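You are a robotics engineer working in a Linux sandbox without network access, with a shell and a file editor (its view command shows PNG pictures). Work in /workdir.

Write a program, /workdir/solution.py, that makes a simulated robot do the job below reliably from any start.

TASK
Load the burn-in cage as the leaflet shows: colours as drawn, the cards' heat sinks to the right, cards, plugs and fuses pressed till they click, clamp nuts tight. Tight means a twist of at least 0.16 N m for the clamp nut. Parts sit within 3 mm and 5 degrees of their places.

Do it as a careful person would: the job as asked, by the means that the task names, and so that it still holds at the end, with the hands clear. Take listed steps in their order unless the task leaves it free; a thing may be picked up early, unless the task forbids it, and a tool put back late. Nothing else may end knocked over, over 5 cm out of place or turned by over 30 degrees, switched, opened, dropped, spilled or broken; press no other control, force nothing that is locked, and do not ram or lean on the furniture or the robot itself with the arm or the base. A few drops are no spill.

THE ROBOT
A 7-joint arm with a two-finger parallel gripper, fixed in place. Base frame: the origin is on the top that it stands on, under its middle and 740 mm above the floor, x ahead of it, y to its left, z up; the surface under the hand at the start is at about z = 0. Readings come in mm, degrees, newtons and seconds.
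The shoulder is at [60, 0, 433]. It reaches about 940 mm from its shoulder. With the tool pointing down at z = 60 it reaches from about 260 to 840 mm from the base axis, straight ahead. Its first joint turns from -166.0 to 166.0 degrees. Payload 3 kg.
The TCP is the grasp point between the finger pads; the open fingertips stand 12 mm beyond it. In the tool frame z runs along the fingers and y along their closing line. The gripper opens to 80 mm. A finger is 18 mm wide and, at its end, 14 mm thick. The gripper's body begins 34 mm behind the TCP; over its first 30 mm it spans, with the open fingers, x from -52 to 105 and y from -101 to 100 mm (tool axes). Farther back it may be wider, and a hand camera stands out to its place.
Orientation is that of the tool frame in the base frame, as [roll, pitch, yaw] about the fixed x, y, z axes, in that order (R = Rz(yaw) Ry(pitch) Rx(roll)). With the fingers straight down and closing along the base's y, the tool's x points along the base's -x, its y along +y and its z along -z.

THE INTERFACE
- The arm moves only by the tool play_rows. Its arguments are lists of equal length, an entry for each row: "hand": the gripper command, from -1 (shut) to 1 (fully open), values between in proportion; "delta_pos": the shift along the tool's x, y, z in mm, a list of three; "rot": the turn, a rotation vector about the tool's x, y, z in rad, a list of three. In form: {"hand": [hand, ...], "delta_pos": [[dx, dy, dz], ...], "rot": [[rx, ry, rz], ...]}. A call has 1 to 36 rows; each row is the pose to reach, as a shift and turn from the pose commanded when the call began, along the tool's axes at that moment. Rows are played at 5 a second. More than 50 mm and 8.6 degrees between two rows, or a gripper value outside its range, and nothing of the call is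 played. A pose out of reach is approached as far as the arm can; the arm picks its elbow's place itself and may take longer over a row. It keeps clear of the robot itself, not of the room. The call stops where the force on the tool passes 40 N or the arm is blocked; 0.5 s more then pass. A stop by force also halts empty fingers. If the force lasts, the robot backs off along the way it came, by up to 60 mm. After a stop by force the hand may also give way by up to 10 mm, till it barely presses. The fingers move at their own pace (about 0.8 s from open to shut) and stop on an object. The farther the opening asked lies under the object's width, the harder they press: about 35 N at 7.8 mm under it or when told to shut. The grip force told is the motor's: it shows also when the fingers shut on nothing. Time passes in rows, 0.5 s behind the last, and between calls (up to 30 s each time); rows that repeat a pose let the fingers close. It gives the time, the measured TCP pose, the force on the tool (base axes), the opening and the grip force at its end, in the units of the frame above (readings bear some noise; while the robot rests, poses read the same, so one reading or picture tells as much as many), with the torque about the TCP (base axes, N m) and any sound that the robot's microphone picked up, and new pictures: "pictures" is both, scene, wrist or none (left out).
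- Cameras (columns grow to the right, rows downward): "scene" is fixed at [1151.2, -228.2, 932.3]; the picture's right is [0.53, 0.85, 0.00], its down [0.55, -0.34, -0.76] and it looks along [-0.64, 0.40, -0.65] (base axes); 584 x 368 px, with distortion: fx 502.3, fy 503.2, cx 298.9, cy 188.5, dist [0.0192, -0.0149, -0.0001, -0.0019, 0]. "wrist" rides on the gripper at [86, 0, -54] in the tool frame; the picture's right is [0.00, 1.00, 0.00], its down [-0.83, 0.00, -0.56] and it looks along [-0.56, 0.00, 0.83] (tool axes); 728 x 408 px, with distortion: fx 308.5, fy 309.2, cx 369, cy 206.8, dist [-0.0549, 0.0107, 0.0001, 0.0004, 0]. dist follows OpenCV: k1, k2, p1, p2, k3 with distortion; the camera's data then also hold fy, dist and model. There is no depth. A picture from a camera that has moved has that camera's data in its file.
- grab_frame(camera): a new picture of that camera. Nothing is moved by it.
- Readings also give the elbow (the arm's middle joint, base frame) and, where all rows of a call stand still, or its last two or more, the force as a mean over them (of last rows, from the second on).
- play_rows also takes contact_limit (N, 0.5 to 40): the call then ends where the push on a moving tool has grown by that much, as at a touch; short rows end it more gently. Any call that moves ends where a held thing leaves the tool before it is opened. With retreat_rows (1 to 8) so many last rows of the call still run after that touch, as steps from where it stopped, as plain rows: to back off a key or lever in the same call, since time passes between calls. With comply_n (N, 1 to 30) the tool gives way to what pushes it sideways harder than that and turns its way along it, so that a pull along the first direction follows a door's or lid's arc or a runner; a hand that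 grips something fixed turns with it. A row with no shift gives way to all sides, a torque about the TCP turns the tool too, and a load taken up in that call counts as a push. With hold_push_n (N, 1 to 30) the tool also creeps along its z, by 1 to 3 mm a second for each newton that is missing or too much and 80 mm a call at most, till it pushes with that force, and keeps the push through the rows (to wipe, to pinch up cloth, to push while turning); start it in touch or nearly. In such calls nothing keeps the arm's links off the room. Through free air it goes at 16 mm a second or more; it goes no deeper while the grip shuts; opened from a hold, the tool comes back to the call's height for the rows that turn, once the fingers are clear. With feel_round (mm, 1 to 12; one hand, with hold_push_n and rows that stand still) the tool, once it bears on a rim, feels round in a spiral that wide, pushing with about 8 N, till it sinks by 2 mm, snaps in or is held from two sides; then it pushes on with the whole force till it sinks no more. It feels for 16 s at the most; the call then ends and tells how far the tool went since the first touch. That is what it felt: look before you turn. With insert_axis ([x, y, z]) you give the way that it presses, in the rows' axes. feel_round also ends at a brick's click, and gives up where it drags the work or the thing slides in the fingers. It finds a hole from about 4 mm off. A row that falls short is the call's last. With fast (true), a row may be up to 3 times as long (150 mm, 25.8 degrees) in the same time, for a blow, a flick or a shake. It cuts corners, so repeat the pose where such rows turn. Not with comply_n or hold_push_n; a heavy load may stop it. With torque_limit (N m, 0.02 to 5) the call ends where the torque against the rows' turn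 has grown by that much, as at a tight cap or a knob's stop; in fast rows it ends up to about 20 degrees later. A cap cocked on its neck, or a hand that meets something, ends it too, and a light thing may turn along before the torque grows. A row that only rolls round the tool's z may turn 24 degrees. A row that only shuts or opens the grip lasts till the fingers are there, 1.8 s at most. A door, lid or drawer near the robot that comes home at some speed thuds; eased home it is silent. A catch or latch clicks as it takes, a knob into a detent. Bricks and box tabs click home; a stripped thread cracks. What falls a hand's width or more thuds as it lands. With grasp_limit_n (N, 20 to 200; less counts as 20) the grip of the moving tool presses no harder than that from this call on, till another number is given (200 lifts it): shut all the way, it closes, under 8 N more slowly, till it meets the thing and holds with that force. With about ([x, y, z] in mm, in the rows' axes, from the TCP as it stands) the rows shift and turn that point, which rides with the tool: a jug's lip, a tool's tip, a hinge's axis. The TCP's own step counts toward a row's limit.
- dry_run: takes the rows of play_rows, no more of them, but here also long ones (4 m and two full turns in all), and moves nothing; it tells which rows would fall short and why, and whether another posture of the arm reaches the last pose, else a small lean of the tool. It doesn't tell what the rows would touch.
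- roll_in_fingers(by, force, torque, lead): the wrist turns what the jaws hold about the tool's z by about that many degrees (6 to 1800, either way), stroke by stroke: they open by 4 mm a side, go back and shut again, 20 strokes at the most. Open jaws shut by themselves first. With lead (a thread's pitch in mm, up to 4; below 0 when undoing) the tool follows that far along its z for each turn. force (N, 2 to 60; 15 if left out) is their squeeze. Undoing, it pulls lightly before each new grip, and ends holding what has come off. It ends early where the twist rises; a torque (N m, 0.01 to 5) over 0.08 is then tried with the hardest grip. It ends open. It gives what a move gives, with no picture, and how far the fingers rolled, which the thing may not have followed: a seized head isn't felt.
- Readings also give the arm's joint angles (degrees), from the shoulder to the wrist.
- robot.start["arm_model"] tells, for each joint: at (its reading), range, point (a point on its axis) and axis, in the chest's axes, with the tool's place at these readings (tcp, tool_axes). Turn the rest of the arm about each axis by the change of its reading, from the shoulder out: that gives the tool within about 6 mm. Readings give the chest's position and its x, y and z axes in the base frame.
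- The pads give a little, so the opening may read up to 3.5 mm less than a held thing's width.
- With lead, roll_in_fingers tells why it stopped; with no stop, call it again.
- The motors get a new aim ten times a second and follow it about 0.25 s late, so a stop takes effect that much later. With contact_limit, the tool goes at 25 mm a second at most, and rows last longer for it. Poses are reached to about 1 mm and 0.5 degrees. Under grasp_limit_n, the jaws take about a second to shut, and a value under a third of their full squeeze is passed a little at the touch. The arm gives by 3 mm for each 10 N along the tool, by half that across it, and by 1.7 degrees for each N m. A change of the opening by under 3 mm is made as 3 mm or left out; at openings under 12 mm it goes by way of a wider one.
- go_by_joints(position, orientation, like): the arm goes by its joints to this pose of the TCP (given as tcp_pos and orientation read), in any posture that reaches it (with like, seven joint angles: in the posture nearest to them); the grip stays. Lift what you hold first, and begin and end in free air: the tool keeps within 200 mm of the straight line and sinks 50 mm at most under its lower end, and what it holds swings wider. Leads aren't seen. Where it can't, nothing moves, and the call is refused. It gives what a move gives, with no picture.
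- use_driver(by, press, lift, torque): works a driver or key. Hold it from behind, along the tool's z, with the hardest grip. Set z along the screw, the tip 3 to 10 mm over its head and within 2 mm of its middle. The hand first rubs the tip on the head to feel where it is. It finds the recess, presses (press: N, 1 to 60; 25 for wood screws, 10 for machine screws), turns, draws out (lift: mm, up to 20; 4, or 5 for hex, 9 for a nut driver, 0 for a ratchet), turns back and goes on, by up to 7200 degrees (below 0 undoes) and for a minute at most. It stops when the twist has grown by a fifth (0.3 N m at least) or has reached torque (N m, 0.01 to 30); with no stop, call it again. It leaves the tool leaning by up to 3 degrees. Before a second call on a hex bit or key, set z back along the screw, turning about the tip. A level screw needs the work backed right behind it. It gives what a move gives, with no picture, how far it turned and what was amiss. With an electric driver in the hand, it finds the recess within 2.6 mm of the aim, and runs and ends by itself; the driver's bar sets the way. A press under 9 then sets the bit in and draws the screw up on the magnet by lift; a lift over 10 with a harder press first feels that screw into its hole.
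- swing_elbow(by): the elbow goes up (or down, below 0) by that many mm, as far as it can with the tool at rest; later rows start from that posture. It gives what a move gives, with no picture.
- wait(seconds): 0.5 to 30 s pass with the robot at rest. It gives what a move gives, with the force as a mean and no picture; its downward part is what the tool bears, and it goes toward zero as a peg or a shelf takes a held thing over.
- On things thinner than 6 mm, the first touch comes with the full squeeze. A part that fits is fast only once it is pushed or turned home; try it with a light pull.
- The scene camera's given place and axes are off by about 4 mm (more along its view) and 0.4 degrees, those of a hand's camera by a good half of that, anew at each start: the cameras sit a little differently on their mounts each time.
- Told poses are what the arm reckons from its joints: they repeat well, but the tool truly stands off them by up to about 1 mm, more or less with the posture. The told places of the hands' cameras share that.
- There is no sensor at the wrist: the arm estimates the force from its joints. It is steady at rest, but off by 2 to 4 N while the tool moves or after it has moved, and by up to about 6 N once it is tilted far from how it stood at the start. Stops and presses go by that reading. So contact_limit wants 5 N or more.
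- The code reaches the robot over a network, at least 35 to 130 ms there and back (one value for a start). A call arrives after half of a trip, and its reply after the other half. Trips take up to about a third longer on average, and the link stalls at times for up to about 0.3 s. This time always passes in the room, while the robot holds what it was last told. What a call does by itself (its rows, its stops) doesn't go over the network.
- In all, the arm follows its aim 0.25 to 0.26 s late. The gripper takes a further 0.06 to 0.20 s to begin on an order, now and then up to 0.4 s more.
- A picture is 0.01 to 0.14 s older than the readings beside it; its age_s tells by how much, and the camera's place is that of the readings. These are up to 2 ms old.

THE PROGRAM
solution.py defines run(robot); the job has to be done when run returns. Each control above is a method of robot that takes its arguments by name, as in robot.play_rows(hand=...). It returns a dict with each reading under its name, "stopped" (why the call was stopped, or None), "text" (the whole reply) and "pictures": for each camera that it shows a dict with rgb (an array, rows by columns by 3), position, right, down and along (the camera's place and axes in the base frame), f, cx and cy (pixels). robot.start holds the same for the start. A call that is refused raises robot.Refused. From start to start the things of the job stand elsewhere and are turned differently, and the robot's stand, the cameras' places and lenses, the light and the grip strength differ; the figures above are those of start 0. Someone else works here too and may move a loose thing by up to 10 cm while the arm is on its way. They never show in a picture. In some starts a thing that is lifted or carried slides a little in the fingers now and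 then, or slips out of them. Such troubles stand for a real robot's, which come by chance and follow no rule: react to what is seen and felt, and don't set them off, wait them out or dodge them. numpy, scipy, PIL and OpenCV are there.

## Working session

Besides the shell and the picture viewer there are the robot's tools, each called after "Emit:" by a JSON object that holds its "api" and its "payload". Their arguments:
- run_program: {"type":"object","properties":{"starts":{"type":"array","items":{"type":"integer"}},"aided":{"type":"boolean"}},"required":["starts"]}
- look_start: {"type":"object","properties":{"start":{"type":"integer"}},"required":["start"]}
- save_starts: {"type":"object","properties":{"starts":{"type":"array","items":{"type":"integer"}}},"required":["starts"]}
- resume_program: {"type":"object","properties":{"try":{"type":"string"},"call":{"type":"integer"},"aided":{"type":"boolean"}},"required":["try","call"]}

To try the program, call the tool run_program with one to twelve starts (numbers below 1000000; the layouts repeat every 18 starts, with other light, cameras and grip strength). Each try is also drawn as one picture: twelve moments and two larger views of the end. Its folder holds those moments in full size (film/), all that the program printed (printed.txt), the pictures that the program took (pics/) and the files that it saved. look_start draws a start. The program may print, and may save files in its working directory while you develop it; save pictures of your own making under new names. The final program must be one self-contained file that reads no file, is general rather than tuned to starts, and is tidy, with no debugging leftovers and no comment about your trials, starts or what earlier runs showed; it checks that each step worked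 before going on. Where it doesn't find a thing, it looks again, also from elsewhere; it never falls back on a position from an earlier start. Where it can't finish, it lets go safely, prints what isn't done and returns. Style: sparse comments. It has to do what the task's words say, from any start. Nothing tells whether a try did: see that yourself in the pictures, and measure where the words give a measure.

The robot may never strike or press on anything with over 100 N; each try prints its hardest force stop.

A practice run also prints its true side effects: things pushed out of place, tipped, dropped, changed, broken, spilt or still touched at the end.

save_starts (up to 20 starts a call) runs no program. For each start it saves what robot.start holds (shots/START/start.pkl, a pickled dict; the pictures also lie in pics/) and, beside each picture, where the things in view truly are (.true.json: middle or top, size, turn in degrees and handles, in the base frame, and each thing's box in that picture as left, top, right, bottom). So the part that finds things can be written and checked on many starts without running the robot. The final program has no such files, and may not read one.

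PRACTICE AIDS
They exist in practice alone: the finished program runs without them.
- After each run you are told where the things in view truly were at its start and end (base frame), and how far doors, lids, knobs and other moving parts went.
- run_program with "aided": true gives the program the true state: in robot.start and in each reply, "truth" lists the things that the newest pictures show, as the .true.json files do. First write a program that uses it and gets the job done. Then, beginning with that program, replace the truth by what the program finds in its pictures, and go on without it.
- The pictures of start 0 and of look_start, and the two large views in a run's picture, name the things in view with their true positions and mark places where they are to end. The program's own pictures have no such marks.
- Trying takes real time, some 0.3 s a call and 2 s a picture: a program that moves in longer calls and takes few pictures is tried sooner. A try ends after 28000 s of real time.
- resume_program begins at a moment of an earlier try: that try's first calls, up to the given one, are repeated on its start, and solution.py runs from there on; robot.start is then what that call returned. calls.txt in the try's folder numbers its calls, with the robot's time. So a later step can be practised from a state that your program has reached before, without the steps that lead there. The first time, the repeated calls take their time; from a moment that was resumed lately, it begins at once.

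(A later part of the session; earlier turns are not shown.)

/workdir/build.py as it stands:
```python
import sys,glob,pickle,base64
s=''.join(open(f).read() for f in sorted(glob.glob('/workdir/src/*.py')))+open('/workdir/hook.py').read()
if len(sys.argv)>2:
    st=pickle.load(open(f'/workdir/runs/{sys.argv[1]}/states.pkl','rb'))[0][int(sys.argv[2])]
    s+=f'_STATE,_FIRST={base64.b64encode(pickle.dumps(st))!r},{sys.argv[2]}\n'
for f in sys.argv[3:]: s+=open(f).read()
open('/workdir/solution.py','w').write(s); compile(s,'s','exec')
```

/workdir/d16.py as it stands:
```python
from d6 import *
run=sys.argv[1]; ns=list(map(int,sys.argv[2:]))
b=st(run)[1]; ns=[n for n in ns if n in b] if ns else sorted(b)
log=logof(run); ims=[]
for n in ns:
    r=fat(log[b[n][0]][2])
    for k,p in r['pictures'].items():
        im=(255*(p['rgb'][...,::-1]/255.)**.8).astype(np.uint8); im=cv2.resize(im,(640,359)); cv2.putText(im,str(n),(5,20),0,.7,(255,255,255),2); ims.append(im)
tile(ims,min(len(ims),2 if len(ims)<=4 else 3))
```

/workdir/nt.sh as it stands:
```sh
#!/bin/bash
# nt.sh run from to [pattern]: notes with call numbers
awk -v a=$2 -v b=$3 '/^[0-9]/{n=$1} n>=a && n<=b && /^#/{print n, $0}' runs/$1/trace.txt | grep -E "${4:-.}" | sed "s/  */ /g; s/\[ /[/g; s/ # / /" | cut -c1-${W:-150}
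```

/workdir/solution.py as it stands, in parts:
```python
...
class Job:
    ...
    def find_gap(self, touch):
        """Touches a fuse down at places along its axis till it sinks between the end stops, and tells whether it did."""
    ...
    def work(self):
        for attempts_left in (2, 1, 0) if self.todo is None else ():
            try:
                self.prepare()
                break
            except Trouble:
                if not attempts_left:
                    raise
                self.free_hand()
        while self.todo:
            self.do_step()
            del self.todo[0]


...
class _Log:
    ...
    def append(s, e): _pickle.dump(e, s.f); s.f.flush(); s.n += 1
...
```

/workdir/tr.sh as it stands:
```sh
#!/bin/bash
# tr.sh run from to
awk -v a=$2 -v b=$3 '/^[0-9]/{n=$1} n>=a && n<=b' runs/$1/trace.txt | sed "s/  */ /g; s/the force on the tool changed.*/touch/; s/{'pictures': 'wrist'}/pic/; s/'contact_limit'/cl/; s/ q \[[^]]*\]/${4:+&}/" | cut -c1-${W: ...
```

```bash
cd /workdir && cat > mk_final.py <<'E'
import glob,re,sys
s=''.join(open(f).read() for f in sorted(glob.glob('/workdir/src/*.py')))
s=s.replace(' if self.todo is None else ()','')
s='\n'.join(l for l in s.split('\n') if not re.match(r'\s*(note\(|checkpoint\(self\)|restore\(job\))',l))
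s=re.sub(r'\n{4,}','\n\n\n',s).rstrip()+'\n'
compile(s,'s','exec')
open(sys.argv[1] if len(sys.argv)>1 else '/workdir/solution.py','w').write(s)
E
python3 mk_final.py /tmp/final.py && wc /tmp/final.py && grep -n "note\|describe\|checkpoint" /tmp/final.py; python3 build.py && python3 -c "
import solution as s
print(s.Job.find_gap.__doc__)
class A: clicks=0
j=s.Job.__new__(s.Job); j.arm=A; j.mishaps=0; j.held_pose=lambda: s.np.eye(4)
for true in (0,.8,-1.5,5):
    L=[]
    def touch(swing=0,aside=0): L.append(aside); return 3.3 if abs(aside-true)<.5 else 5.1
    print(true,j.find_gap(touch),L)
"
```

```text
  2247  14991 115359 /tmp/final.py
Touches a fuse down at places along its axis till it sinks between the end stops, and tells whether it did.
0 True [0]
0.8 True [0, -0.7, 0.7]
-1.5 True [0, -0.7, 0.7, 0, -1.4]
5 False [0, -0.7, 0.7, 0, -1.4, 1.4, -0.35, 0.35, -2.1, 2.1]
```

Emit:
{"api": "run_program", "payload": {"starts": [240,241,242,243,245,248,252,253,254]}}

```text
start 240: the program ran to its end; ended at 1440 s after 572 calls; force stops 0; side effects: none; picture: runs/024_start240/film.png
truly, at the start (base frame, mm): card guide middle [97.0, 383.0, 33.0], turned 0.0 degrees; card guide middle [97.0, 439.0, 33.0], turned 180.0 degrees; hold-down bar middle [615.0, 357.0, 20.0], turned 0.0 degrees; red driver card middle [110.0, 305.0, 50.0], turned 0.0 degrees; red load plug middle [565.0, 249.0, 16.0], turned -53.0 degrees; blue driver card middle [2.0, 305.0, 50.0], turned 0.0 degrees; blue load plug middle [657.0, 315.0, 16.0], turned 91.0 degrees; yellow driver card middle [146.0, 305.0, 50.0], turned 0.0 degrees; yellow load plug middle [530.0, 215.0, 23.0], turned 0.0 degrees; yellow driver card middle [38.0, 305.0, 50.0], turned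 0.0 degrees; yellow load plug middle [603.0, 312.0, 16.0], turned -84.0 degrees; red driver card middle [182.0, 305.0, 50.0], turned 0.0 degrees; red load plug middle [530.0, 277.0, 23.0], turned 0.0 degrees; blue driver card middle [74.0, 305.0, 50.0], turned 0.0 degrees; blue load plug middle [649.0, 211.0, 16.0], turned 136.0 degrees; cartridge fuse middle [707.0, 238.0, 13.0], turned 27.0 degrees
truly, at the end (base frame, mm): card guide middle [356.0, 367.0, 57.0], turned -180.0 degrees; card guide middle [356.0, 282.0, 57.0], turned 0.0 degrees; hold-down bar middle [356.0, 324.0, 119.0], turned -180.0 degrees; red driver card middle [405.0, 325.0, 74.0], turned -1.0 degrees; red load plug middle [404.0, 247.0, 50.0], turned -180.0 degrees; blue driver card middle [309.0, 325.0, 74.0], turned 0.0 degrees; blue load plug middle [436.0, 247.0, 50.0], turned 0.0 degrees; yellow driver card middle [374.0, 325.0, 74.0], turned 0.0 degrees; yellow load plug middle [340.0, 247.0, 50.0], turned 0.0 degrees; yellow driver card middle [341.0, 325.0, 74.0], turned 0.0 degrees; yellow load plug middle [372.0, 247.0, 50.0], turned 0.0 degrees; red driver card middle [277.0, 325.0, 74.0], turned 0.0 degrees; red load plug middle [276.0, 247.0, 50.0], turned -180.0 degrees; blue driver card middle [437.0, 326.0, 74.0], turned 0.0 degrees; blue load plug middle [308.0, 247.0, 50.0], turned 0.0 degrees; cartridge fuse middle [402.0, 212.0, 41.0], turned 0.0 degrees
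The cage is loaded.
calls 572 cpu 177 MB 405

start 241: the program ran to its end; ended at 1360 s after 580 calls; force stops 0; side effects: none; picture: runs/024_start241/film.png
truly, at the start (base frame, mm): card guide middle [-3.0, 383.0, 33.0], turned 0.0 degrees; card guide middle [-3.0, 439.0, 33.0], turned -180.0 degrees; hold-down bar middle [515.0, 357.0, 20.0], turned 0.0 degrees; red driver card middle [10.0, 305.0, 50.0], turned 0.0 degrees; red load plug middle [492.0, 224.0, 16.0], turned -51.0 degrees; blue driver card middle [-98.0, 305.0, 50.0], turned 0.0 degrees; blue load plug middle [534.0, 252.0, 16.0], turned -122.0 degrees; yellow driver card middle [46.0, 305.0, 50.0], turned 0.0 degrees; yellow load plug middle [450.0, 179.0, 16.0], turned -78.0 degrees; yellow driver card middle [-62.0, 305.0, 50.0], turned 0.0 degrees; yellow load plug middle [483.0, 286.0, 16.0], turned 139.0 degrees; red driver card middle [82.0, 305.0, 50.0], turned 0.0 degrees; red load plug middle [415.0, 283.0, 16.0], turned 35.0 degrees; blue driver card middle [-26.0, 305.0, 50.0], turned 0.0 degrees; blue load plug middle [565.0, 186.0, 16.0], turned -94.0 degrees; cartridge fuse middle [639.0, 178.0, 13.0], turned -168.0 degrees
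truly, at the end (base frame, mm): card guide middle [255.0, 366.0, 57.0], turned -180.0 degrees; card guide middle [255.0, 281.0, 57.0], turned 0.0 degrees; hold-down bar middle [255.0, 323.0, 119.0], turned -180.0 degrees; red driver card middle [176.0, 324.0, 74.0], turned 0.0 degrees; red load plug middle [303.0, 246.0, 50.0], turned 0.0 degrees; blue driver card middle [337.0, 324.0, 74.0], turned 0.0 degrees; blue load plug middle [207.0, 246.0, 50.0], turned -180.0 degrees; yellow driver card middle [240.0, 324.0, 74.0], turned 0.0 degrees; yellow load plug middle [239.0, 246.0, 50.0], turned 0.0 degrees; yellow driver card middle [273.0, 324.0, 74.0], turned 0.0 degrees; yellow load plug middle [271.0, 246.0, 50.0], turned 180.0 degrees; red driver card middle [305.0, 324.0, 74.0], turned 0.0 degrees; red load plug middle [175.0, 246.0, 50.0], turned 180.0 degrees; blue driver card middle [208.0, 324.0, 74.0], turned 0.0 degrees; blue load plug middle [335.0, 246.0, 50.0], turned 0.0 degrees; cartridge fuse middle [211.0, 211.0, 41.0], turned 0.0 degrees
The cage is loaded.
calls 580 cpu 161 MB 405

start 242: the program ran to its end; ended at 1315 s after 520 calls; force stops 0; side effects: none; picture: runs/024_start242/film.png
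truly, at the start (base frame, mm): card guide middle [753.0, 267.0, 33.0], turned -180.0 degrees; card guide middle [753.0, 211.0, 33.0], turned 0.0 degrees; hold-down bar middle [235.0, 293.0, 20.0], turned -180.0 degrees; red driver card middle [740.0, 345.0, 50.0], turned -180.0 degrees; red load plug middle [241.0, 484.0, 13.0], turned 90.0 degrees; blue driver card middle [848.0, 345.0, 50.0], turned -180.0 degrees; blue load plug middle [220.0, 373.0, 23.0], turned -180.0 degrees; yellow driver card middle [704.0, 345.0, 50.0], turned -180.0 degrees; yellow load plug middle [286.0, 418.0, 16.0], turned 15.0 degrees; yellow driver card middle [812.0, 345.0, 50.0], turned -180.0 degrees; yellow load plug middle [270.0, 373.0, 23.0], turned -180.0 degrees; red driver card middle [668.0, 345.0, 50.0], turned -180.0 degrees; red load plug middle [308.0, 360.0, 16.0], turned -179.0 degrees; blue driver card middle [776.0, 345.0, 50.0], turned -180.0 degrees; blue load plug middle [200.0, 416.0, 16.0], turned 127.0 degrees; cartridge fuse middle [149.0, 532.0, 5.0], turned -11.0 degrees
truly, at the end (base frame, mm): card guide middle [495.0, 284.0, 57.0], turned 0.0 degrees; card guide middle [495.0, 369.0, 57.0], turned 180.0 degrees; hold-down bar middle [495.0, 327.0, 119.0], turned 180.0 degrees; red driver card middle [574.0, 327.0, 74.0], turned 180.0 degrees; red load plug middle [575.0, 403.0, 50.0], turned 0.0 degrees; blue driver card middle [414.0, 327.0, 74.0], turned -180.0 degrees; blue load plug middle [543.0, 403.0, 50.0], turned 180.0 degrees; yellow driver card middle [510.0, 327.0, 74.0], turned 180.0 degrees; yellow load plug middle [479.0, 403.0, 50.0], turned 0.0 degrees; yellow driver card middle [478.0, 327.0, 74.0], turned 180.0 degrees;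 yellow load plug middle [511.0, 403.0, 50.0], turned 180.0 degrees; red driver card middle [446.0, 327.0, 74.0], turned 180.0 degrees; red load plug middle [447.0, 403.0, 50.0], turned 180.0 degrees; blue driver card middle [543.0, 327.0, 74.0], turned 180.0 degrees; blue load plug middle [415.0, 403.0, 50.0], turned 180.0 degrees; cartridge fuse middle [540.0, 438.0, 41.0], turned 0.0 degrees
The cage is loaded.
calls 520 cpu 194 MB 407

start 243: the program ran to its end; ended at 1373 s after 542 calls; force stops 0; side effects: none; picture: runs/024_start243/film.png
truly, at the start (base frame, mm): card guide middle [721.0, -344.0, 33.0], turned 135.0 degrees; card guide middle [682.0, -383.0, 33.0], turned -45.0 degrees; hold-down bar middle [373.0, 41.0, 20.0], turned 135.0 degrees; red driver card middle [767.0, -280.0, 50.0], turned 135.0 degrees; red load plug middle [487.0, 97.0, 16.0], turned 96.0 degrees; blue driver card middle [844.0, -356.0, 50.0], turned 135.0 degrees; blue load plug middle [419.0, 108.0, 23.0], turned 135.0 degrees; yellow driver card middle [742.0, -254.0, 50.0], turned 135.0 degrees; yellow load plug middle [523.0, 70.0, 16.0], turned 69.0 degrees; yellow driver card middle [818.0, -331.0, 50.0], turned 135.0 degrees; yellow load plug middle [455.0, 73.0, 23.0], turned 135.0 degrees; red driver card middle [717.0, -229.0, 50.0], turned 135.0 degrees; red load plug middle [490.0, 37.0, 23.0], turned 135.0 degrees; blue driver card middle [793.0, -305.0, 50.0], turned 135.0 degrees; blue load plug middle [465.0, 175.0, 16.0], turned -48.0 degrees; cartridge fuse middle [413.0, 245.0, 13.0], turned 49.0 degrees
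truly, at the end (base frame, mm): card guide middle [551.0, -150.0, 57.0], turned -45.0 degrees; card guide middle [611.0, -90.0, 57.0], turned 135.0 degrees; hold-down bar middle [581.0, -121.0, 119.0], turned -45.0 degrees; red driver card middle [637.0, -176.0, 74.0], turned 135.0 degrees; red load plug middle [601.0, -31.0, 50.0], turned 135.0 degrees; blue driver card middle [523.0, -62.0, 74.0], turned 135.0 degrees; blue load plug middle [669.0, -99.0, 50.0], turned 135.0 degrees; yellow driver card middle [592.0, -130.0, 74.0], turned 135.0 degrees; yellow load plug middle [624.0, -54.0, 50.0], turned 135.0 degrees; yellow driver card middle [569.0, -107.0, 74.0], turned 135.0 degrees; yellow load plug middle [646.0, -77.0, 50.0], turned 135.0 degrees; red driver card middle [547.0, -85.0, 74.0], turned 135.0 degrees; red load plug middle [692.0, -122.0, 50.0], turned 135.0 degrees; blue driver card middle [615.0, -153.0, 74.0], turned 135.0 degrees; blue load plug middle [578.0, -9.0, 50.0], turned -45.0 degrees; cartridge fuse middle [628.0, -9.0, 41.0], turned -45.0 degrees
! 136 the yellow card slipped out of the fingers
The cage is loaded.
calls 542 cpu 175 MB 408

start 245: the program ran to its end; ended at 1576 s after 671 calls; force stops 0; side effects: none; picture: runs/024_start245/film.png
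truly, at the start (base frame, mm): card guide middle [269.0, 273.0, 33.0], turned -45.0 degrees; card guide middle [308.0, 313.0, 33.0], turned 135.0 degrees; hold-down bar middle [617.0, -112.0, 20.0], turned -45.0 degrees; red driver card middle [222.0, 209.0, 50.0], turned -45.0 degrees; red load plug middle [438.0, -212.0, 12.0], turned -135.0 degrees; blue driver card middle [146.0, 285.0, 50.0], turned -45.0 degrees; blue load plug middle [571.0, -179.0, 23.0], turned -45.0 degrees; yellow driver card middle [248.0, 183.0, 50.0], turned -45.0 degrees; yellow load plug middle [445.0, -151.0, 16.0], turned -8.0 degrees; yellow driver card middle [172.0, 260.0, 50.0], turned -45.0 degrees; yellow load plug middle [535.0, -143.0, 23.0], turned -45.0 degrees; red driver card middle [273.0, 158.0, 50.0], turned -45.0 degrees; red load plug middle [501.0, -76.0, 16.0], turned -87.0 degrees; blue driver card middle [197.0, 234.0, 50.0], turned -45.0 degrees; blue load plug middle [489.0, -265.0, 8.0], turned -56.0 degrees; cartridge fuse middle [646.0, -304.0, 5.0], turned 7.0 degrees
truly, at the end (base frame, mm): card guide middle [437.0, 78.0, 57.0], turned 135.0 degrees; card guide middle [378.0, 18.0, 57.0], turned -45.0 degrees; hold-down bar middle [407.0, 48.0, 119.0], turned -45.0 degrees; red driver card middle [352.0, 103.0, 74.0], turned -45.0 degrees; red load plug middle [296.0, 50.0, 50.0], turned -45.0 degrees; blue driver card middle [375.0, 82.0, 74.0], turned -45.0 degrees; blue load plug middle [319.0, 27.0, 50.0], turned 136.0 degrees; yellow driver card middle [420.0, 36.0, 74.0], turned -45.0 degrees; yellow load plug middle [365.0, -18.0, 50.0], turned -45.0 degrees; yellow driver card middle [397.0, 59.0, 74.0], turned -44.0 degrees; yellow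 load plug middle [342.0, 5.0, 50.0], turned -45.0 degrees; red driver card middle [443.0, 14.0, 74.0], turned -44.0 degrees; red load plug middle [387.0, -40.0, 50.0], turned 135.0 degrees; blue driver card middle [466.0, -8.0, 74.0], turned -45.0 degrees; blue load plug middle [410.0, -62.0, 50.0], turned -44.0 degrees; cartridge fuse middle [297.0, 0.0, 41.0], turned -45.0 degrees
! 50 the guide slipped out of the fingers
! 164 the yellow card slipped out of the fingers
! 413 the yellow plug is not where it was
The cage is loaded.
calls 671 cpu 232 MB 412

start 248: the program ran to its end; ended at 1378 s after 553 calls; force stops 0; side effects: none; picture: runs/024_start248/film.png
truly, at the start (base frame, mm): card guide middle [703.0, 217.0, 33.0], turned -180.0 degrees; card guide middle [703.0, 161.0, 33.0], turned 0.0 degrees; hold-down bar middle [185.0, 243.0, 20.0], turned -180.0 degrees; red driver card middle [690.0, 295.0, 50.0], turned -180.0 degrees; red load plug middle [193.0, 381.0, 16.0], turned 63.0 degrees; blue driver card middle [798.0, 295.0, 50.0], turned -180.0 degrees; blue load plug middle [170.0, 323.0, 23.0], turned -180.0 degrees; yellow driver card middle [654.0, 295.0, 50.0], turned -180.0 degrees; yellow load plug middle [291.0, 372.0, 16.0], turned 77.0 degrees; yellow driver card middle [762.0, 295.0, 50.0], turned -180.0 degrees; yellow load plug middle [210.0, 300.0, 16.0], turned -166.0 degrees; red driver card middle [618.0, 295.0, 50.0], turned -180.0 degrees; red load plug middle [270.0, 323.0, 23.0], turned -180.0 degrees; blue driver card middle [726.0, 295.0, 50.0], turned -180.0 degrees; blue load plug middle [174.0, 433.0, 13.0], turned 90.0 degrees; cartridge fuse middle [143.0, 362.0, 13.0], turned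 93.0 degrees
truly, at the end (base frame, mm): card guide middle [445.0, 234.0, 57.0], turned 0.0 degrees; card guide middle [445.0, 319.0, 57.0], turned 180.0 degrees; hold-down bar middle [444.0, 277.0, 119.0], turned -180.0 degrees; red driver card middle [524.0, 277.0, 74.0], turned 180.0 degrees; red load plug middle [397.0, 353.0, 50.0], turned 180.0 degrees; blue driver card middle [363.0, 277.0, 74.0], turned 180.0 degrees; blue load plug middle [493.0, 353.0, 50.0], turned 180.0 degrees; yellow driver card middle [428.0, 277.0, 74.0], turned -180.0 degrees; yellow load plug middle [461.0, 353.0, 50.0], turned 180.0 degrees; yellow driver card middle [460.0, 277.0, 74.0], turned -180.0 degrees; yellow load plug middle [429.0, 353.0, 50.0], turned 0.0 degrees; red driver card middle [396.0, 277.0, 74.0], turned 180.0 degrees; red load plug middle [525.0, 353.0, 50.0], turned 180.0 degrees; blue driver card middle [492.0, 277.0, 74.0], turned 180.0 degrees; blue load plug middle [365.0, 353.0, 50.0], turned -180.0 degrees; cartridge fuse middle [491.0, 388.0, 41.0], turned 180.0 degrees
The cage is loaded.
calls 553 cpu 163 MB 405

start 252: the program ran to its end; ended at 1319 s after 534 calls; force stops 0; side effects: none; picture: runs/024_start252/film.png
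truly, at the start (base frame, mm): card guide middle [-3.0, 383.0, 33.0], turned 0.0 degrees; card guide middle [-3.0, 439.0, 33.0], turned 180.0 degrees; hold-down bar middle [515.0, 357.0, 20.0], turned 0.0 degrees; red driver card middle [10.0, 305.0, 50.0], turned 0.0 degrees; red load plug middle [480.0, 215.0, 23.0], turned 0.0 degrees; blue driver card middle [-98.0, 305.0, 50.0], turned 0.0 degrees; blue load plug middle [530.0, 277.0, 23.0], turned 0.0 degrees; yellow driver card middle [46.0, 305.0, 50.0], turned 0.0 degrees; yellow load plug middle [436.0, 236.0, 16.0], turned 0.0 degrees; yellow driver card middle [-62.0, 305.0, 50.0], turned 0.0 degrees; yellow load plug middle [480.0, 277.0, 23.0], turned 0.0 degrees; red driver card middle [82.0, 305.0, 50.0], turned 0.0 degrees; red load plug middle [416.0, 282.0, 16.0], turned 19.0 degrees; blue driver card middle [-26.0, 305.0, 50.0], turned 0.0 degrees; blue load plug middle [495.0, 158.0, 8.0], turned -44.0 degrees; cartridge fuse middle [617.0, 158.0, 5.0], turned 50.0 degrees
truly, at the end (base frame, mm): card guide middle [255.0, 366.0, 57.0], turned -180.0 degrees; card guide middle [255.0, 281.0, 57.0], turned 0.0 degrees; hold-down bar middle [255.0, 323.0, 119.0], turned -180.0 degrees; red driver card middle [176.0, 324.0, 74.0], turned 0.0 degrees; red load plug middle [175.0, 246.0, 50.0], turned 180.0 degrees; blue driver card middle [337.0, 324.0, 74.0], turned 0.0 degrees; blue load plug middle [207.0, 246.0, 50.0], turned 180.0 degrees; yellow driver card middle [240.0, 324.0, 74.0], turned 0.0 degrees; yellow load plug middle [271.0, 246.0, 50.0], turned 0.0 degrees; yellow driver card middle [273.0, 324.0, 74.0], turned 0.0 degrees; yellow load plug middle [239.0, 246.0, 50.0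], turned 0.0 degrees; red driver card middle [305.0, 324.0, 74.0], turned 0.0 degrees; red load plug middle [303.0, 246.0, 50.0], turned 0.0 degrees; blue driver card middle [208.0, 324.0, 74.0], turned 0.0 degrees; blue load plug middle [335.0, 246.0, 50.0], turned 1.0 degrees; cartridge fuse middle [301.0, 211.0, 41.0], turned 0.0 degrees
The cage is loaded.
calls 534 cpu 159 MB 408

start 253: the program ran to its end; ended at 1509 s after 762 calls; force stops 0; side effects: none; picture: runs/024_start253/film.png
truly, at the start (base frame, mm): card guide middle [97.0, 383.0, 33.0], turned 0.0 degrees; card guide middle [97.0, 439.0, 33.0], turned 180.0 degrees; hold-down bar middle [615.0, 357.0, 20.0], turned 0.0 degrees; red driver card middle [110.0, 305.0, 50.0], turned 0.0 degrees; red load plug middle [585.0, 191.0, 16.0], turned -130.0 degrees; blue driver card middle [2.0, 305.0, 50.0], turned 0.0 degrees; blue load plug middle [643.0, 270.0, 16.0], turned -142.0 degrees; yellow driver card middle [146.0, 305.0, 50.0], turned 0.0 degrees; yellow load plug middle [542.0, 195.0, 16.0], turned 116.0 degrees; yellow driver card middle [38.0, 305.0, 50.0], turned 0.0 degrees; yellow load plug middle [594.0, 319.0, 16.0], turned -91.0 degrees; red driver card middle [182.0, 305.0, 50.0], turned 0.0 degrees; red load plug middle [530.0, 277.0, 23.0], turned 0.0 degrees; blue driver card middle [74.0, 305.0, 50.0], turned 0.0 degrees; blue load plug middle [630.0, 215.0, 23.0], turned 0.0 degrees; cartridge fuse middle [728.0, 186.0, 13.0], turned 132.0 degrees
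truly, at the end (base frame, mm): card guide middle [355.0, 366.0, 57.0], turned -180.0 degrees; card guide middle [355.0, 281.0, 57.0], turned 0.0 degrees; hold-down bar middle [622.0, 297.0, 17.0], turned -3.0 degrees; red driver card middle [405.0, 325.0, 74.0], turned 0.0 degrees; red load plug middle [403.0, 247.0, 50.0], turned -180.0 degrees; blue driver card middle [309.0, 324.0, 74.0], turned 0.0 degrees; blue load plug middle [435.0, 247.0, 50.0], turned 0.0 degrees; yellow driver card middle [373.0, 325.0, 74.0], turned 0.0 degrees; yellow load plug middle [371.0, 247.0, 50.0], turned -180.0 degrees; yellow driver card middle [341.0, 324.0, 74.0], turned 0.0 degrees; yellow load plug middle [339.0, 247.0, 50.0], turned -180.0 degrees; red driver card middle [277.0, 325.0, 74.0], turned 0.0 degrees; red load plug middle [275.0, 247.0, 50.0], turned 0.0 degrees; blue driver card middle [436.0, 325.0, 74.0], turned 0.0 degrees; blue load plug middle [307.0, 247.0, 50.0], turned 0.0 degrees; cartridge fuse middle [401.0, 212.0, 41.0], turned 0.0 degrees
! 469 the bar slipped out of the fingers
! 510 no bar lay where it could be gripped
! 552 no bar lay where it could be gripped
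! 594 no bar lay where it could be gripped
! 634 no bar lay where it could be gripped
! 676 no bar lay where it could be gripped
! 718 no bar lay where it could be gripped
! 760 no bar lay where it could be gripped
Stopped because no bar lay where it could be gripped. Not done: bar, nut, nut.
calls 762 cpu 365 MB 432

start 254: the program ran to its end; ended at 1466 s after 586 calls; force stops 0; side effects: none; picture: runs/024_start254/film.png
truly, at the start (base frame, mm): card guide middle [753.0, 267.0, 33.0], turned 180.0 degrees; card guide middle [753.0, 211.0, 33.0], turned 0.0 degrees; hold-down bar middle [235.0, 293.0, 20.0], turned -180.0 degrees; red driver card middle [740.0, 345.0, 50.0], turned -180.0 degrees; red load plug middle [270.0, 435.0, 23.0], turned -180.0 degrees; blue driver card middle [848.0, 345.0, 50.0], turned -180.0 degrees; blue load plug middle [219.0, 327.0, 16.0], turned 160.0 degrees; yellow driver card middle [704.0, 345.0, 50.0], turned -180.0 degrees; yellow load plug middle [307.0, 486.0, 13.0], turned 90.0 degrees; yellow driver card middle [812.0, 345.0, 50.0], turned -180.0 degrees; yellow load plug middle [251.0, 350.0, 16.0], turned 169.0 degrees; red driver card middle [668.0, 345.0, 50.0], turned -180.0 degrees; red load plug middle [317.0, 330.0, 16.0], turned 116.0 degrees; blue driver card middle [776.0, 345.0, 50.0], turned -180.0 degrees; blue load plug middle [226.0, 456.0, 16.0], turned 52.0 degrees; cartridge fuse middle [85.0, 449.0, 5.0], turned 87.0 degrees
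truly, at the end (base frame, mm): card guide middle [496.0, 284.0, 57.0], turned 0.0 degrees; card guide middle [496.0, 368.0, 57.0], turned 180.0 degrees; hold-down bar middle [496.0, 327.0, 119.0], turned 180.0 degrees; red driver card middle [575.0, 326.0, 74.0], turned -180.0 degrees; red load plug middle [575.0, 403.0, 50.0], turned 180.0 degrees; blue driver card middle [414.0, 327.0, 74.0], turned 180.0 degrees; blue load plug middle [415.0, 403.0, 50.0], turned 180.0 degrees; yellow driver card middle [511.0, 327.0, 74.0], turned -180.0 degrees; yellow load plug middle [479.0, 403.0, 50.0], turned 0.0 degrees; yellow driver card middle [478.0, 327.0, 74.0], turned -180.0 degrees; yellow load plug middle [511.0, 403.0, 50.0], turned -180.0 degrees; red driver card middle [446.0, 327.0, 74.0], turned -180.0 degrees; red load plug middle [447.0, 403.0, 50.0], turned -180.0 degrees; blue driver card middle [543.0, 327.0, 74.0], turned -180.0 degrees; blue load plug middle [543.0, 403.0, 50.0], turned 179.0 degrees; cartridge fuse middle [541.0, 438.0, 41.0], turned 180.0 degrees
The cage is loaded.
calls 586 cpu 190 MB 405
```

```bash
cd /workdir; W=190 ./nt.sh 024_start253 455 556; W=150 ./tr.sh 024_start253 462 472 | sed "s/stops so far[^;]*;\?//"; cat src/h_plan.py
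```

```text
457 press 10 2.8 0
458 press 22 0.1 1
460 sits fuse [0.55 -0.19 -0.17] [-0.01 0.32 0.27] 0.86
460 CHECKPOINT 460 step 16
460 move bar 1 [260, 70, 29] yaw180 lean0/0 w18+10 c0.0 [0, 37, 128] yaw-0 lean-0/0 w18+10 c0.5
464 sight bar [261.1 70.61 19.95] [1.43 0.08] 1.0
465 sight bar [261.29 70.63 19.88] [0.2 0.01] 1.0
469 TROUBLE the bar slipped out of the fingers
476 board [0.35 -0.53 0.03] -0.01 0.89
476 sits bar [-0.67 -1.22 0.85] [0.14 1.11 0.75] 0.16
497 stock 19 bb[262,31,17]0.43 nn[167,121,15]0.88 nn[261,199,10]0.61
497 CHECKPOINT 497 step 16
505 sight bar [262.1 27.81 19.38] [4.41 21.6 ] 0.82
505 shove [216, 58, 27] yaw12 lean0/0 w0+0 c0.0 [246, 38, 27] yaw12 lean0/0 w0+0 c0.0
510 TROUBLE no bar lay where it could be gripped
518 board [0.12 -0.25 -0.04] -0.0 0.87
518 sits bar [-0.63 -0.19 0.3 ] [0.09 1.21 -1.56] 0.16
539 stock 19 bb[265,20,17]0.41 nn[167,121,15]0.87 nn[261,199,10]0.60
539 CHECKPOINT 539 step 16
547 sight bar [265.27 16.59 19.45] [4.35 19.94] 0.81
547 shove [213, -14, 27] yaw-15 lean0/0 w0+0 c0.0 [245, 4, 27] yaw-15 lean0/0 w0+0 c0.0
552 TROUBLE no bar lay where it could be gripped
462 go_b t871 [166.8 5.7 156.5] F [-0. -1. 1.] o 0.0 
463 go_b t873 [259.8 69.8 99. ] F [-1. -1. 1.] o 0.0 
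464 play t874 [259.8 69.8 99.2] F [-1. -1. 1.] o 49.9 pic 
# sight bar [261.1 70.61 19.95] [1.43 0.08] 1.0
465 play t876 [260.7 70.6 55.7] F [ 0. -2. 2.] o 27.8 pic 
# sight bar [261.29 70.63 19.88] [0.2 0.01] 1.0
466 play t878 [260.7 70.6 28.6] F [1. 0. 1.] o 27.8 {cl: 7} 
467 play t879 [260.8 70.6 28.7] F [ 1. -0. 3.] o 17.4 
468 play t881 [260.4 70.4 84.6] F [ 0. 0. -1.] o 17.4 
469 go_b t882 [262.3 71.3 188.9] F [-0. -0. 3.] o 0.0 stopped: the held thing left the tool; the commanded pose is now the measured one
# TROUBLE the bar slipped out of the fingers
470 play t884 [262.2 71.3 188.8] F [-0. -0. 2.] o 25.0 
471 play t885 [262.2 71.1 208.6] F [ 0. -0. 1.] o 25.0 
472 play t886 [262.2 71.1 208.4] F [ 0. -0. 1.] o 80.1 


# ---------------------------------------------------------------- choosing grips

REGRIP_COST, FAILURE_COST = 14.0, 10.0
SKEWS = list(itertools.product(both_ways(12, 24), both_ways(12, 24)))[1:]


class Stance:
    """The hand round a part at a pose: the grip, the arm's joints and how wide the fingers may open."""

    def __init__(self, grip, pose, joints, opening, cost):
        self.grip, self.pose, self.joints, self.opening, self.cost = grip, pose, joints, opening, cost
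        self.tool = pose @ grip.pose


def cheapest(options):
    return min(filter(None, options), key=lambda option: option.cost, default=None)


def swept(boxes, tool, heights):
    """Boxes that ride on the tool, at these heights on its way down to a pose."""
    return np.concatenate([carry(backed(height, tool), boxes) for height in heights])


def stance(arm, grip, pose, obstacles, cost=0.0, width=None):
    """How well the hand can come down on a part in this grip and leave again, or None."""
    tool, width = pose @ grip.pose, width or grip.width
    if tool[2, 2] > -0.45 or abs(tool[2, 1]) > 0.75:
        return None
    low = clearance(carry(tool, HAND_BOXES), GROUND_BOXES)
    if low < 4 or clearance(carry(tool, finger_boxes(width + 4)), GROUND_BOXES) < 0.8:
        return None
    near = obstacles[clearance(box((-30, -30, -10), (30, 30, 60), shift(*tool[:3, 3]))[None], obstacles, each=True) < 150]
    low = min(low, clearance(swept(HAND_BOXES, tool, (0, 30, 70)), np.concatenate([near, carry(arm.base, TRUNK_BOXES)])))
    if low < 3:
        return None
    room, spare = -1.0, 0.0
    for play in (5.0, 3.5, 2.5, 1.5) if width else (0.0,):
        if (play or 5) > room:
            fingers = swept(finger_boxes(width + 2 * play), tool, (0, 14, 28, 50))
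            room, spare = max((room, spare), (min(clearance(fingers, near), play or 5), play))
    found = room > 0.3 and arm.posture(tool)
    above = found and arm.posture(backed(60, tool), found[0])
    if not above:
        return None
    if clearance(arm_boxes([arm.shoulder @ f for f in link_frames(found[0])]), np.concatenate([obstacles, GROUND_BOXES])) < 10:
        return None
    cost += grip.cost + (found[1] + above[1]) / 2 + 8 * (1 + tool[2, 2]) + 12 * tool[2, 1] ** 2
    cost += 8 * max(0, 1 - room / 4) ** 2 + 8 * max(0, 1 - low / 14) ** 2 + max(0, np.abs(above[0] - found[0]).max() - 30) / 10
    cost += FAILURE_COST * sum(np.all(np.array(gap(tool, failed)) < (6, 12)) for failed in arm.failures)
    return Stance(grip, pose, found[0], width + 2 * spare, cost)


def grips_as_it_lies(part, skews=((0, 0),)):
    """Grips from about above for a part in any pose; skews (roll, yaw) turn the closing line off square."""
    kind, down, found = part.kind, -part.pose[2, :3], []
    for (point, square, width, depth), (roll, yaw) in itertools.product(kind.holds, skews):
        closing = apply(turn(down, yaw) @ turn(unit(np.cross(square, down)), roll), square)
        skew = np.sqrt(max(0, 1 - (closing @ square) ** 2))
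        if abs(closing @ down) < (0.6 if roll else 0.75):
            for lean in both_ways(15, 30, 45):
                along = apply(turn(closing, lean), unit(down - closing * (closing @ down)))
                cost = 3 + 4 * (width < 3) + 6 * (depth < 2) + 25 * skew
                final = kind.name in ("guide", "card", "bar") and skew < 0.01 and depth >= 2
                squaring = shift(*point) @ turn(unit(np.cross(closing, square)), np.degrees(np.arcsin(skew))) @ shift(*np.negative(point))
                for grip in pinch(point + depth * along, closing, along, width * (closing @ square) + 14 * skew, cost, final):
                    grip.settled = Grip(squaring @ grip.pose, width, cost, final)
                    found.append(grip)
    return [grip for grip in found
            if clearance(swept(finger_boxes(grip.width + 2), part.pose @ grip.pose, (0, 12, 25, 40)), part.boxes) > 0.4
            and clearance(swept(HAND_BOXES, part.pose @ grip.pose, (0, 30)), part.boxes) > 4]


def taking(arm, kind, grip, pose, obstacles, skews=(0,)):
    """The best stance to pick a part up; in a skewed one, the closing fingers turn the part."""
    options = []
    for same, skew in itertools.product(kind.same, skews):
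        across = kind.span(grip.pose[:3, 0]) * abs(np.sin(np.radians(skew)))
        width = grip.width * np.cos(np.radians(skew)) + across
        options.append(stance(arm, grip, about(pose, np.r_[0, 0, 0, 0, 0, skew]) @ same, obstacles, abs(skew) / 3, width))
    return cheapest(options)


def putting(arm, kind, grip, pose, obstacles):
    """The best stance to set a part down on the mat; it settles from a slight tilt, a card from a steep one."""
    options = []
    for same in kind.same:
        start = pose @ same
        closing = (start @ grip.pose)[:3, 1]
        if kind.name == "card" and abs(closing[2]) < 0.6:
            start = about(start, np.r_[0, 0, 0, unit(np.cross(Z, closing)) * np.degrees(np.arcsin(closing[2]))])
        along = (start @ grip.pose)[:3, 2]
        for tilt in {"card": (0, 10, 35, 55, 68, 75), "guide": (0,)}.get(kind.name, (0, 10)):
            if not tilt or along[2] > -0.87:
                tilted = about(start, np.r_[0, 0, 0, unit(np.cross(Z, along)) * tilt])
                rise = apply(pose, kind.shape.corners)[:, 2].min() - apply(tilted, kind.shape.corners)[:, 2].min()
                aside = unit(along * (1, 1, 0)) * 40 * (1 - np.cos(np.radians(tilt)))
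                options.append(stance(arm, grip, shift(*aside + rise * Z) @ tilted, obstacles, tilt / 10))
    return cheapest(options)


def free_spots(part, obstacles, count=6):
    """Open places on the mat, or on the table just in front of it, where a part can be set down."""
    size = min(part.kind.span(unit(np.ones(3))) / 2, 45)
    points = level_grid(MAT, 15, MAT_Z).reshape(-1, 3)
    front = np.array([(x, MAT[2] - size - 15, 0) for x in np.arange(MAT[0], MAT[1], 30)])
    points = np.vstack([points[inside(points, MAT) > size + 8], front])
    room = np.array([clearance(box((-1, -1, 0), (1, 1, 60), shift(*point))[None], obstacles) for point in points])
    worth = np.minimum(room, size + 60) - np.linalg.norm(points - part.pose[:3, 3], axis=1) / 14 + 3 * points[:, 2]
    worth[room < size + 10] = -np.inf
    spots = []
    while len(spots) < count and np.isfinite(worth.max()):
        spots.append(points[np.argmax(worth)])
        worth[np.linalg.norm(points - spots[-1], axis=1) < max(55, 2 * size)] = -np.inf
    return spots


class Move:
    """One carry of a part, to its seat or to a place where it will rest and be gripped anew."""

    def __init__(self, cost, take, put, rest):
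        self.cost, self.take, self.put, self.rest = cost, take, put, rest


class Planner:
    """Finds the cheapest chain of grips that brings a part to its seat."""

    def __init__(self, arm, part, seat, skewed=False):
        self.arm, self.part, self.kind, self.seat, self.skewed = arm, part, part.kind, seat, skewed
        self.obstacles = arm.obstacles(without=part)
        for name in ("take", "when_held", "floor", "when_lying"):
            setattr(self, name, functools.cache(getattr(self, name)))

    def stops(self):
        yaws = range(0, 180 if self.kind in (FUSE, BAR) else 360, 30)
        rests = [turn(Z, yaw) @ rest for rest in self.kind.lays for yaw in yaws if not (self.kind is NUT and yaw and abs(rest[2, 2]) > 0.5)]
        poses = [Part(self.kind, shift(*spot) @ rest) for spot in free_spots(self.part, self.obstacles) for rest in rests]
        return [p.pose for p in poses if clearance(p.boxes, self.obstacles) > 6 and np.ptp(ground(p.blocker[1])) < 1]

    def first_grips(self):
        """The usual grips, and others too if the part lies askew or those do not reach it."""
        if self.skewed:
            return grips_as_it_lies(self.part, SKEWS)
        if not self.part.askew and any(self.take(None, grip) for grip in self.kind.grips):
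            return self.kind.grips
        return self.kind.grips + grips_as_it_lies(self.part)

    def take(self, stop, grip):
        if stop is not None:
            return taking(self.arm, self.kind, grip, self.stops[stop], self.obstacles)
        if grip not in self.kind.grips:
            return stance(self.arm, grip, self.part.pose, self.obstacles)
        found = taking(self.arm, self.kind, grip, self.part.pose, self.obstacles)
        if not found and self.kind.name == "plug" and not grip.final and (self.part.pose @ grip.pose)[2, 2] < -0.9:
            found = taking(self.arm, self.kind, grip, self.part.pose, self.obstacles, (-25, -14, 14, 25))
        return found

    def when_held(self, grip, regrips):
        if not regrips:
            ways = itertools.product(enumerate(self.kind.releases), self.kind.same if grip.final else [])
            put = cheapest(stance(self.arm, grip, up(height, self.seat) @ same, self.obstacles, 5 * k) for (k, height), same in ways)
            return put and Move(put.cost, None, put, None)
        best, floor = None, self.floor(regrips)
        for stop, rest in enumerate(self.stops):
            detour = norm(rest[:3, 3] - self.part.pose[:3, 3]) / 80
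            steep = self.kind.name == "card" or any((rest @ same @ grip.pose)[2, 2] < -0.45 for same in self.kind.same)
            if steep and floor + detour + 2 < (best.cost if best else np.inf):
                then = self.when_lying(stop, regrips - 1)
                if then and REGRIP_COST + detour + then.cost < (best.cost if best else np.inf):
                    put = putting(self.arm, self.kind, grip, rest, self.obstacles)
                    best = cheapest([best, put and Move(put.cost + REGRIP_COST + detour + then.cost, None, put, rest)])
        return best

    def floor(self, regrips):
        """The least that a held part's way can cost with so many regrips."""
        best = cheapest(self.when_held(grip, 0) for grip in self.kind.grips)
        return best.cost + (REGRIP_COST + 5 * (regrips > 1)) * regrips if best else np.inf

    def when_lying(self, stop, regrips):
        """The first move from a stop, or with None from where the part is, with just so many regrips."""
        best, ways = None, self.first_grips if stop is None else self.kind.grips
        takes = [self.take(stop, grip) for grip in ways if regrips or self.when_held(grip.settled, 0)]
        for rank, take in enumerate(sorted(filter(None, takes), key=lambda take: take.cost)):
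            if not best or take.cost + self.floor(regrips) < best.cost and (rank < 12 or not regrips):
                then = self.when_held(take.grip.settled, regrips)
                best = cheapest([best, then and Move(take.cost + then.cost, take, then.put, then.rest)])
        return best

    def ways_to_lay_down(self, grip):
        """Moves that only free the hand, one for each free place; at need, the part is let go just over the ground."""
        for drop in (0, 4, 10):
            moves = []
            for _, rests in itertools.groupby(self.stops, key=lambda rest: tuple(rest[:2, 3])):
                puts = [(putting(self.arm, self.kind, grip, up(drop, rest), self.obstacles), rest) for rest in rests]
                moves.append(cheapest(put and Move(put.cost, None, put, rest) for put, rest in puts))
            if any(moves):
                break
        return sorted(filter(None, moves), key=lambda move: move.cost)


def choose_move(arm, parts, seat, skewed=False):
    """Of these like parts, the one that is easiest to bring to the seat, and its first move."""
    planners, best = [Planner(arm, part, seat, skewed) for part in parts], (None, None)
    for regrips in range(4):
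        for planner in planners:
            if best[1] and (best[1].cost < planner.floor(regrips) + 3 * regrips or regrips > 1 and planner.kind.name == "card"):
                continue
            move = planner.when_lying(None, regrips)
            if move and not (best[1] and best[1].cost <= move.cost):
                best = planner.part, move
    return best


def shove_goals(arm, part, obstacles):
    """Shifts along the ground, with a cost each, that leave a part where it can be gripped or has more room."""
    ways, goals = part.kind.grips + grips_as_it_lies(part), []
    least = np.minimum(clearance(part.boxes, obstacles, each=True), 1) - 4
    lengthwise = heading(part.pose[:, 0 if abs(part.pose[2, 0]) < 0.7 else 1])
    for bearing in lengthwise + np.arange(0, 360, 30):
        for length in range(30, 241, 30):
            way = apply(turn(Z, bearing), X * length)
            pose, room = shift(*way) @ part.pose, clearance(carry(shift(*way), part.boxes), obstacles)
            if inside(pose[:3, 3], MAT) < min(inside(part.pose[:3, 3], MAT) - 5, 0):
                break
            cost = length / 15 - min(room, 30) / 2 + abs(norm((pose - arm.shoulder)[:2, 3]) - 520) / 10
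            passed = np.concatenate([carry(shift(*way - unit(way) * back), part.boxes) for back in (0, 10, 20)])
            if np.any(clearance(passed, obstacles, each=True) < least):
                goals += [(cost + 20, way)] * (length == 30)
                break
            stances = filter(None, (stance(arm, grip, pose, obstacles) for grip in ways))
            goals.append((cost - 6 * len(list(itertools.islice(stances, 6))), way))
    return sorted(goals, key=lambda goal: goal[0])


def way_to_shove(arm, part):
    """A level stroke of the shut fingers that pushes a part to a better place, or None."""
    obstacles, best = arm.obstacles(without=part), None
    for cost, way in shove_goals(arm, part, obstacles):
        for B, yaw, lean in itertools.product(part.boxes[:3], range(0, 360, 45), both_ways(25, 50)):
            if best and best.cost <= cost:
                return best
            spot = np.r_[B[:2, 3], max(B[2, 3] - 4, ground(B[:3, 3]) + 6)]
            grip = Grip(hand_down(spot, heading(way) + yaw, lean) @ shift(z=-12), 0, 0, False)
            fingers = swept(finger_boxes(0), grip.pose, (0, 30))
            start = next(d for d in range(-10, -300, -5) if clearance(carry(shift(*unit(way) * d), fingers), part.boxes) > 4)
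            stops = start + np.linspace(0, norm(way) + 6, int(norm(way) / 20) + 2)
            stances = list(itertools.takewhile(bool, (stance(arm, grip, shift(*unit(way) * d), obstacles) for d in stops)))
            if len(stances) == len(stops) and clearance(swept(HAND_BOXES, stances[0].tool, (0, 30)), part.boxes) > 4:
                best = cheapest([best, Move(cost + max(s.cost for s in stances), stances[0], stances[-1], None)])
    return best
```

```bash
cd /workdir && python3 d16.py 024_start253 $(seq 497 510); for r in runs/024_*; do echo $r $(grep -E "^# (peck|press [0-9]|set in fuse)" $r/trace.txt | awk '/peck/{p=1} p' | sed 's/# //; s/peck/|/' | tr '\n' ' '); done
```

```text
runs/024_start240 | 0 3.5 -45.0 0 press 10 2.6 1 press 22 0.0 1 | 0 3.3 45.6 0 press 10 2.9 0 press 22 -0.2 1
runs/024_start241 | 0 3.5 -45.3 0 press 10 0.3 0 press 22 0.4 0 press 35 -0.1 1 | 0 4.0 45.6 0 | -0.7 4.0 44.7 0 | 0.7 5.3 46.5 0 | 0 5.3 46.0 0 | -1.4 3.7 44.3 0 press 10 2.5 1 press 22 0.0 1
runs/024_start242 | 0 4.0 -45.5 0 | -0.7 5.3 -46.4 0 | 0.7 3.6 -44.9 0 press 10 -1.7 1 | 0 3.9 44.8 0 press 10 -1.9 1
runs/024_start243 | 0 3.8 -45.6 0 press 10 -2.3 1 | 0 3.5 44.3 0 press 10 1.1 0 press 22 -2.2 1
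runs/024_start245 | 0 3.8 -44.8 0 press 10 3.0 0 press 22 0.0 1 | 0 4.0 45.1 0 | -0.7 3.8 44.4 0 | 0.7 5.2 45.2 0 | 0 5.0 45.3 0 | -1.4 4.9 43.7 0 | 1.4 5.4 45.7 0 | -0.35 3.9 45.0 0 press 10 2.7 0 press 22 0.0 1
runs/024_start248 | 0 3.4 -45.8 0 press 10 -1.9 1 | 0 3.6 44.7 0 press 10 -2.0 1
runs/024_start252 | 0 4.8 -44.9 0 | -0.7 3.2 -45.9 0 press 10 1.0 0 press 22 -0.3 1 | 0 3.6 45.5 0 press 10 2.9 0 press 22 0.0 1
runs/024_start253 | 0 3.1 -44.6 0 press 10 0.0 1 | 0 4.7 44.7 0 | -0.7 5.3 44.4 0 | 0.7 3.8 45.2 0 press 10 2.8 0 press 22 0.1 1
runs/024_start254 | 0 5.3 -45.6 0 | -0.7 5.5 -46.1 0 | 0.7 3.6 -45.5 0 press 10 1.2 0 press 22 -1.7 1 | 0 4.1 44.0 0 | -0.7 4.1 43.7 0 | 0.7 4.1 44.5 0 | 0 4.7 43.7 0 | -1.4 6.2 42.6 0 | 1.4 4.2 44.6 0 | -0.35 6.0 43.6 0 | 0.35 4.6 43.7 0 | -2.1 6.1 41.8 0 | 2.1 5.8 45.4 0 set in fuse [-1.27 -0.17 5.82] | 0 5.8 43.3 0 | -0.7 6.0 42.8 0 | 0.7 4.1 44.0 0 press 10 3.2 0 press 22 -0.3 1
```

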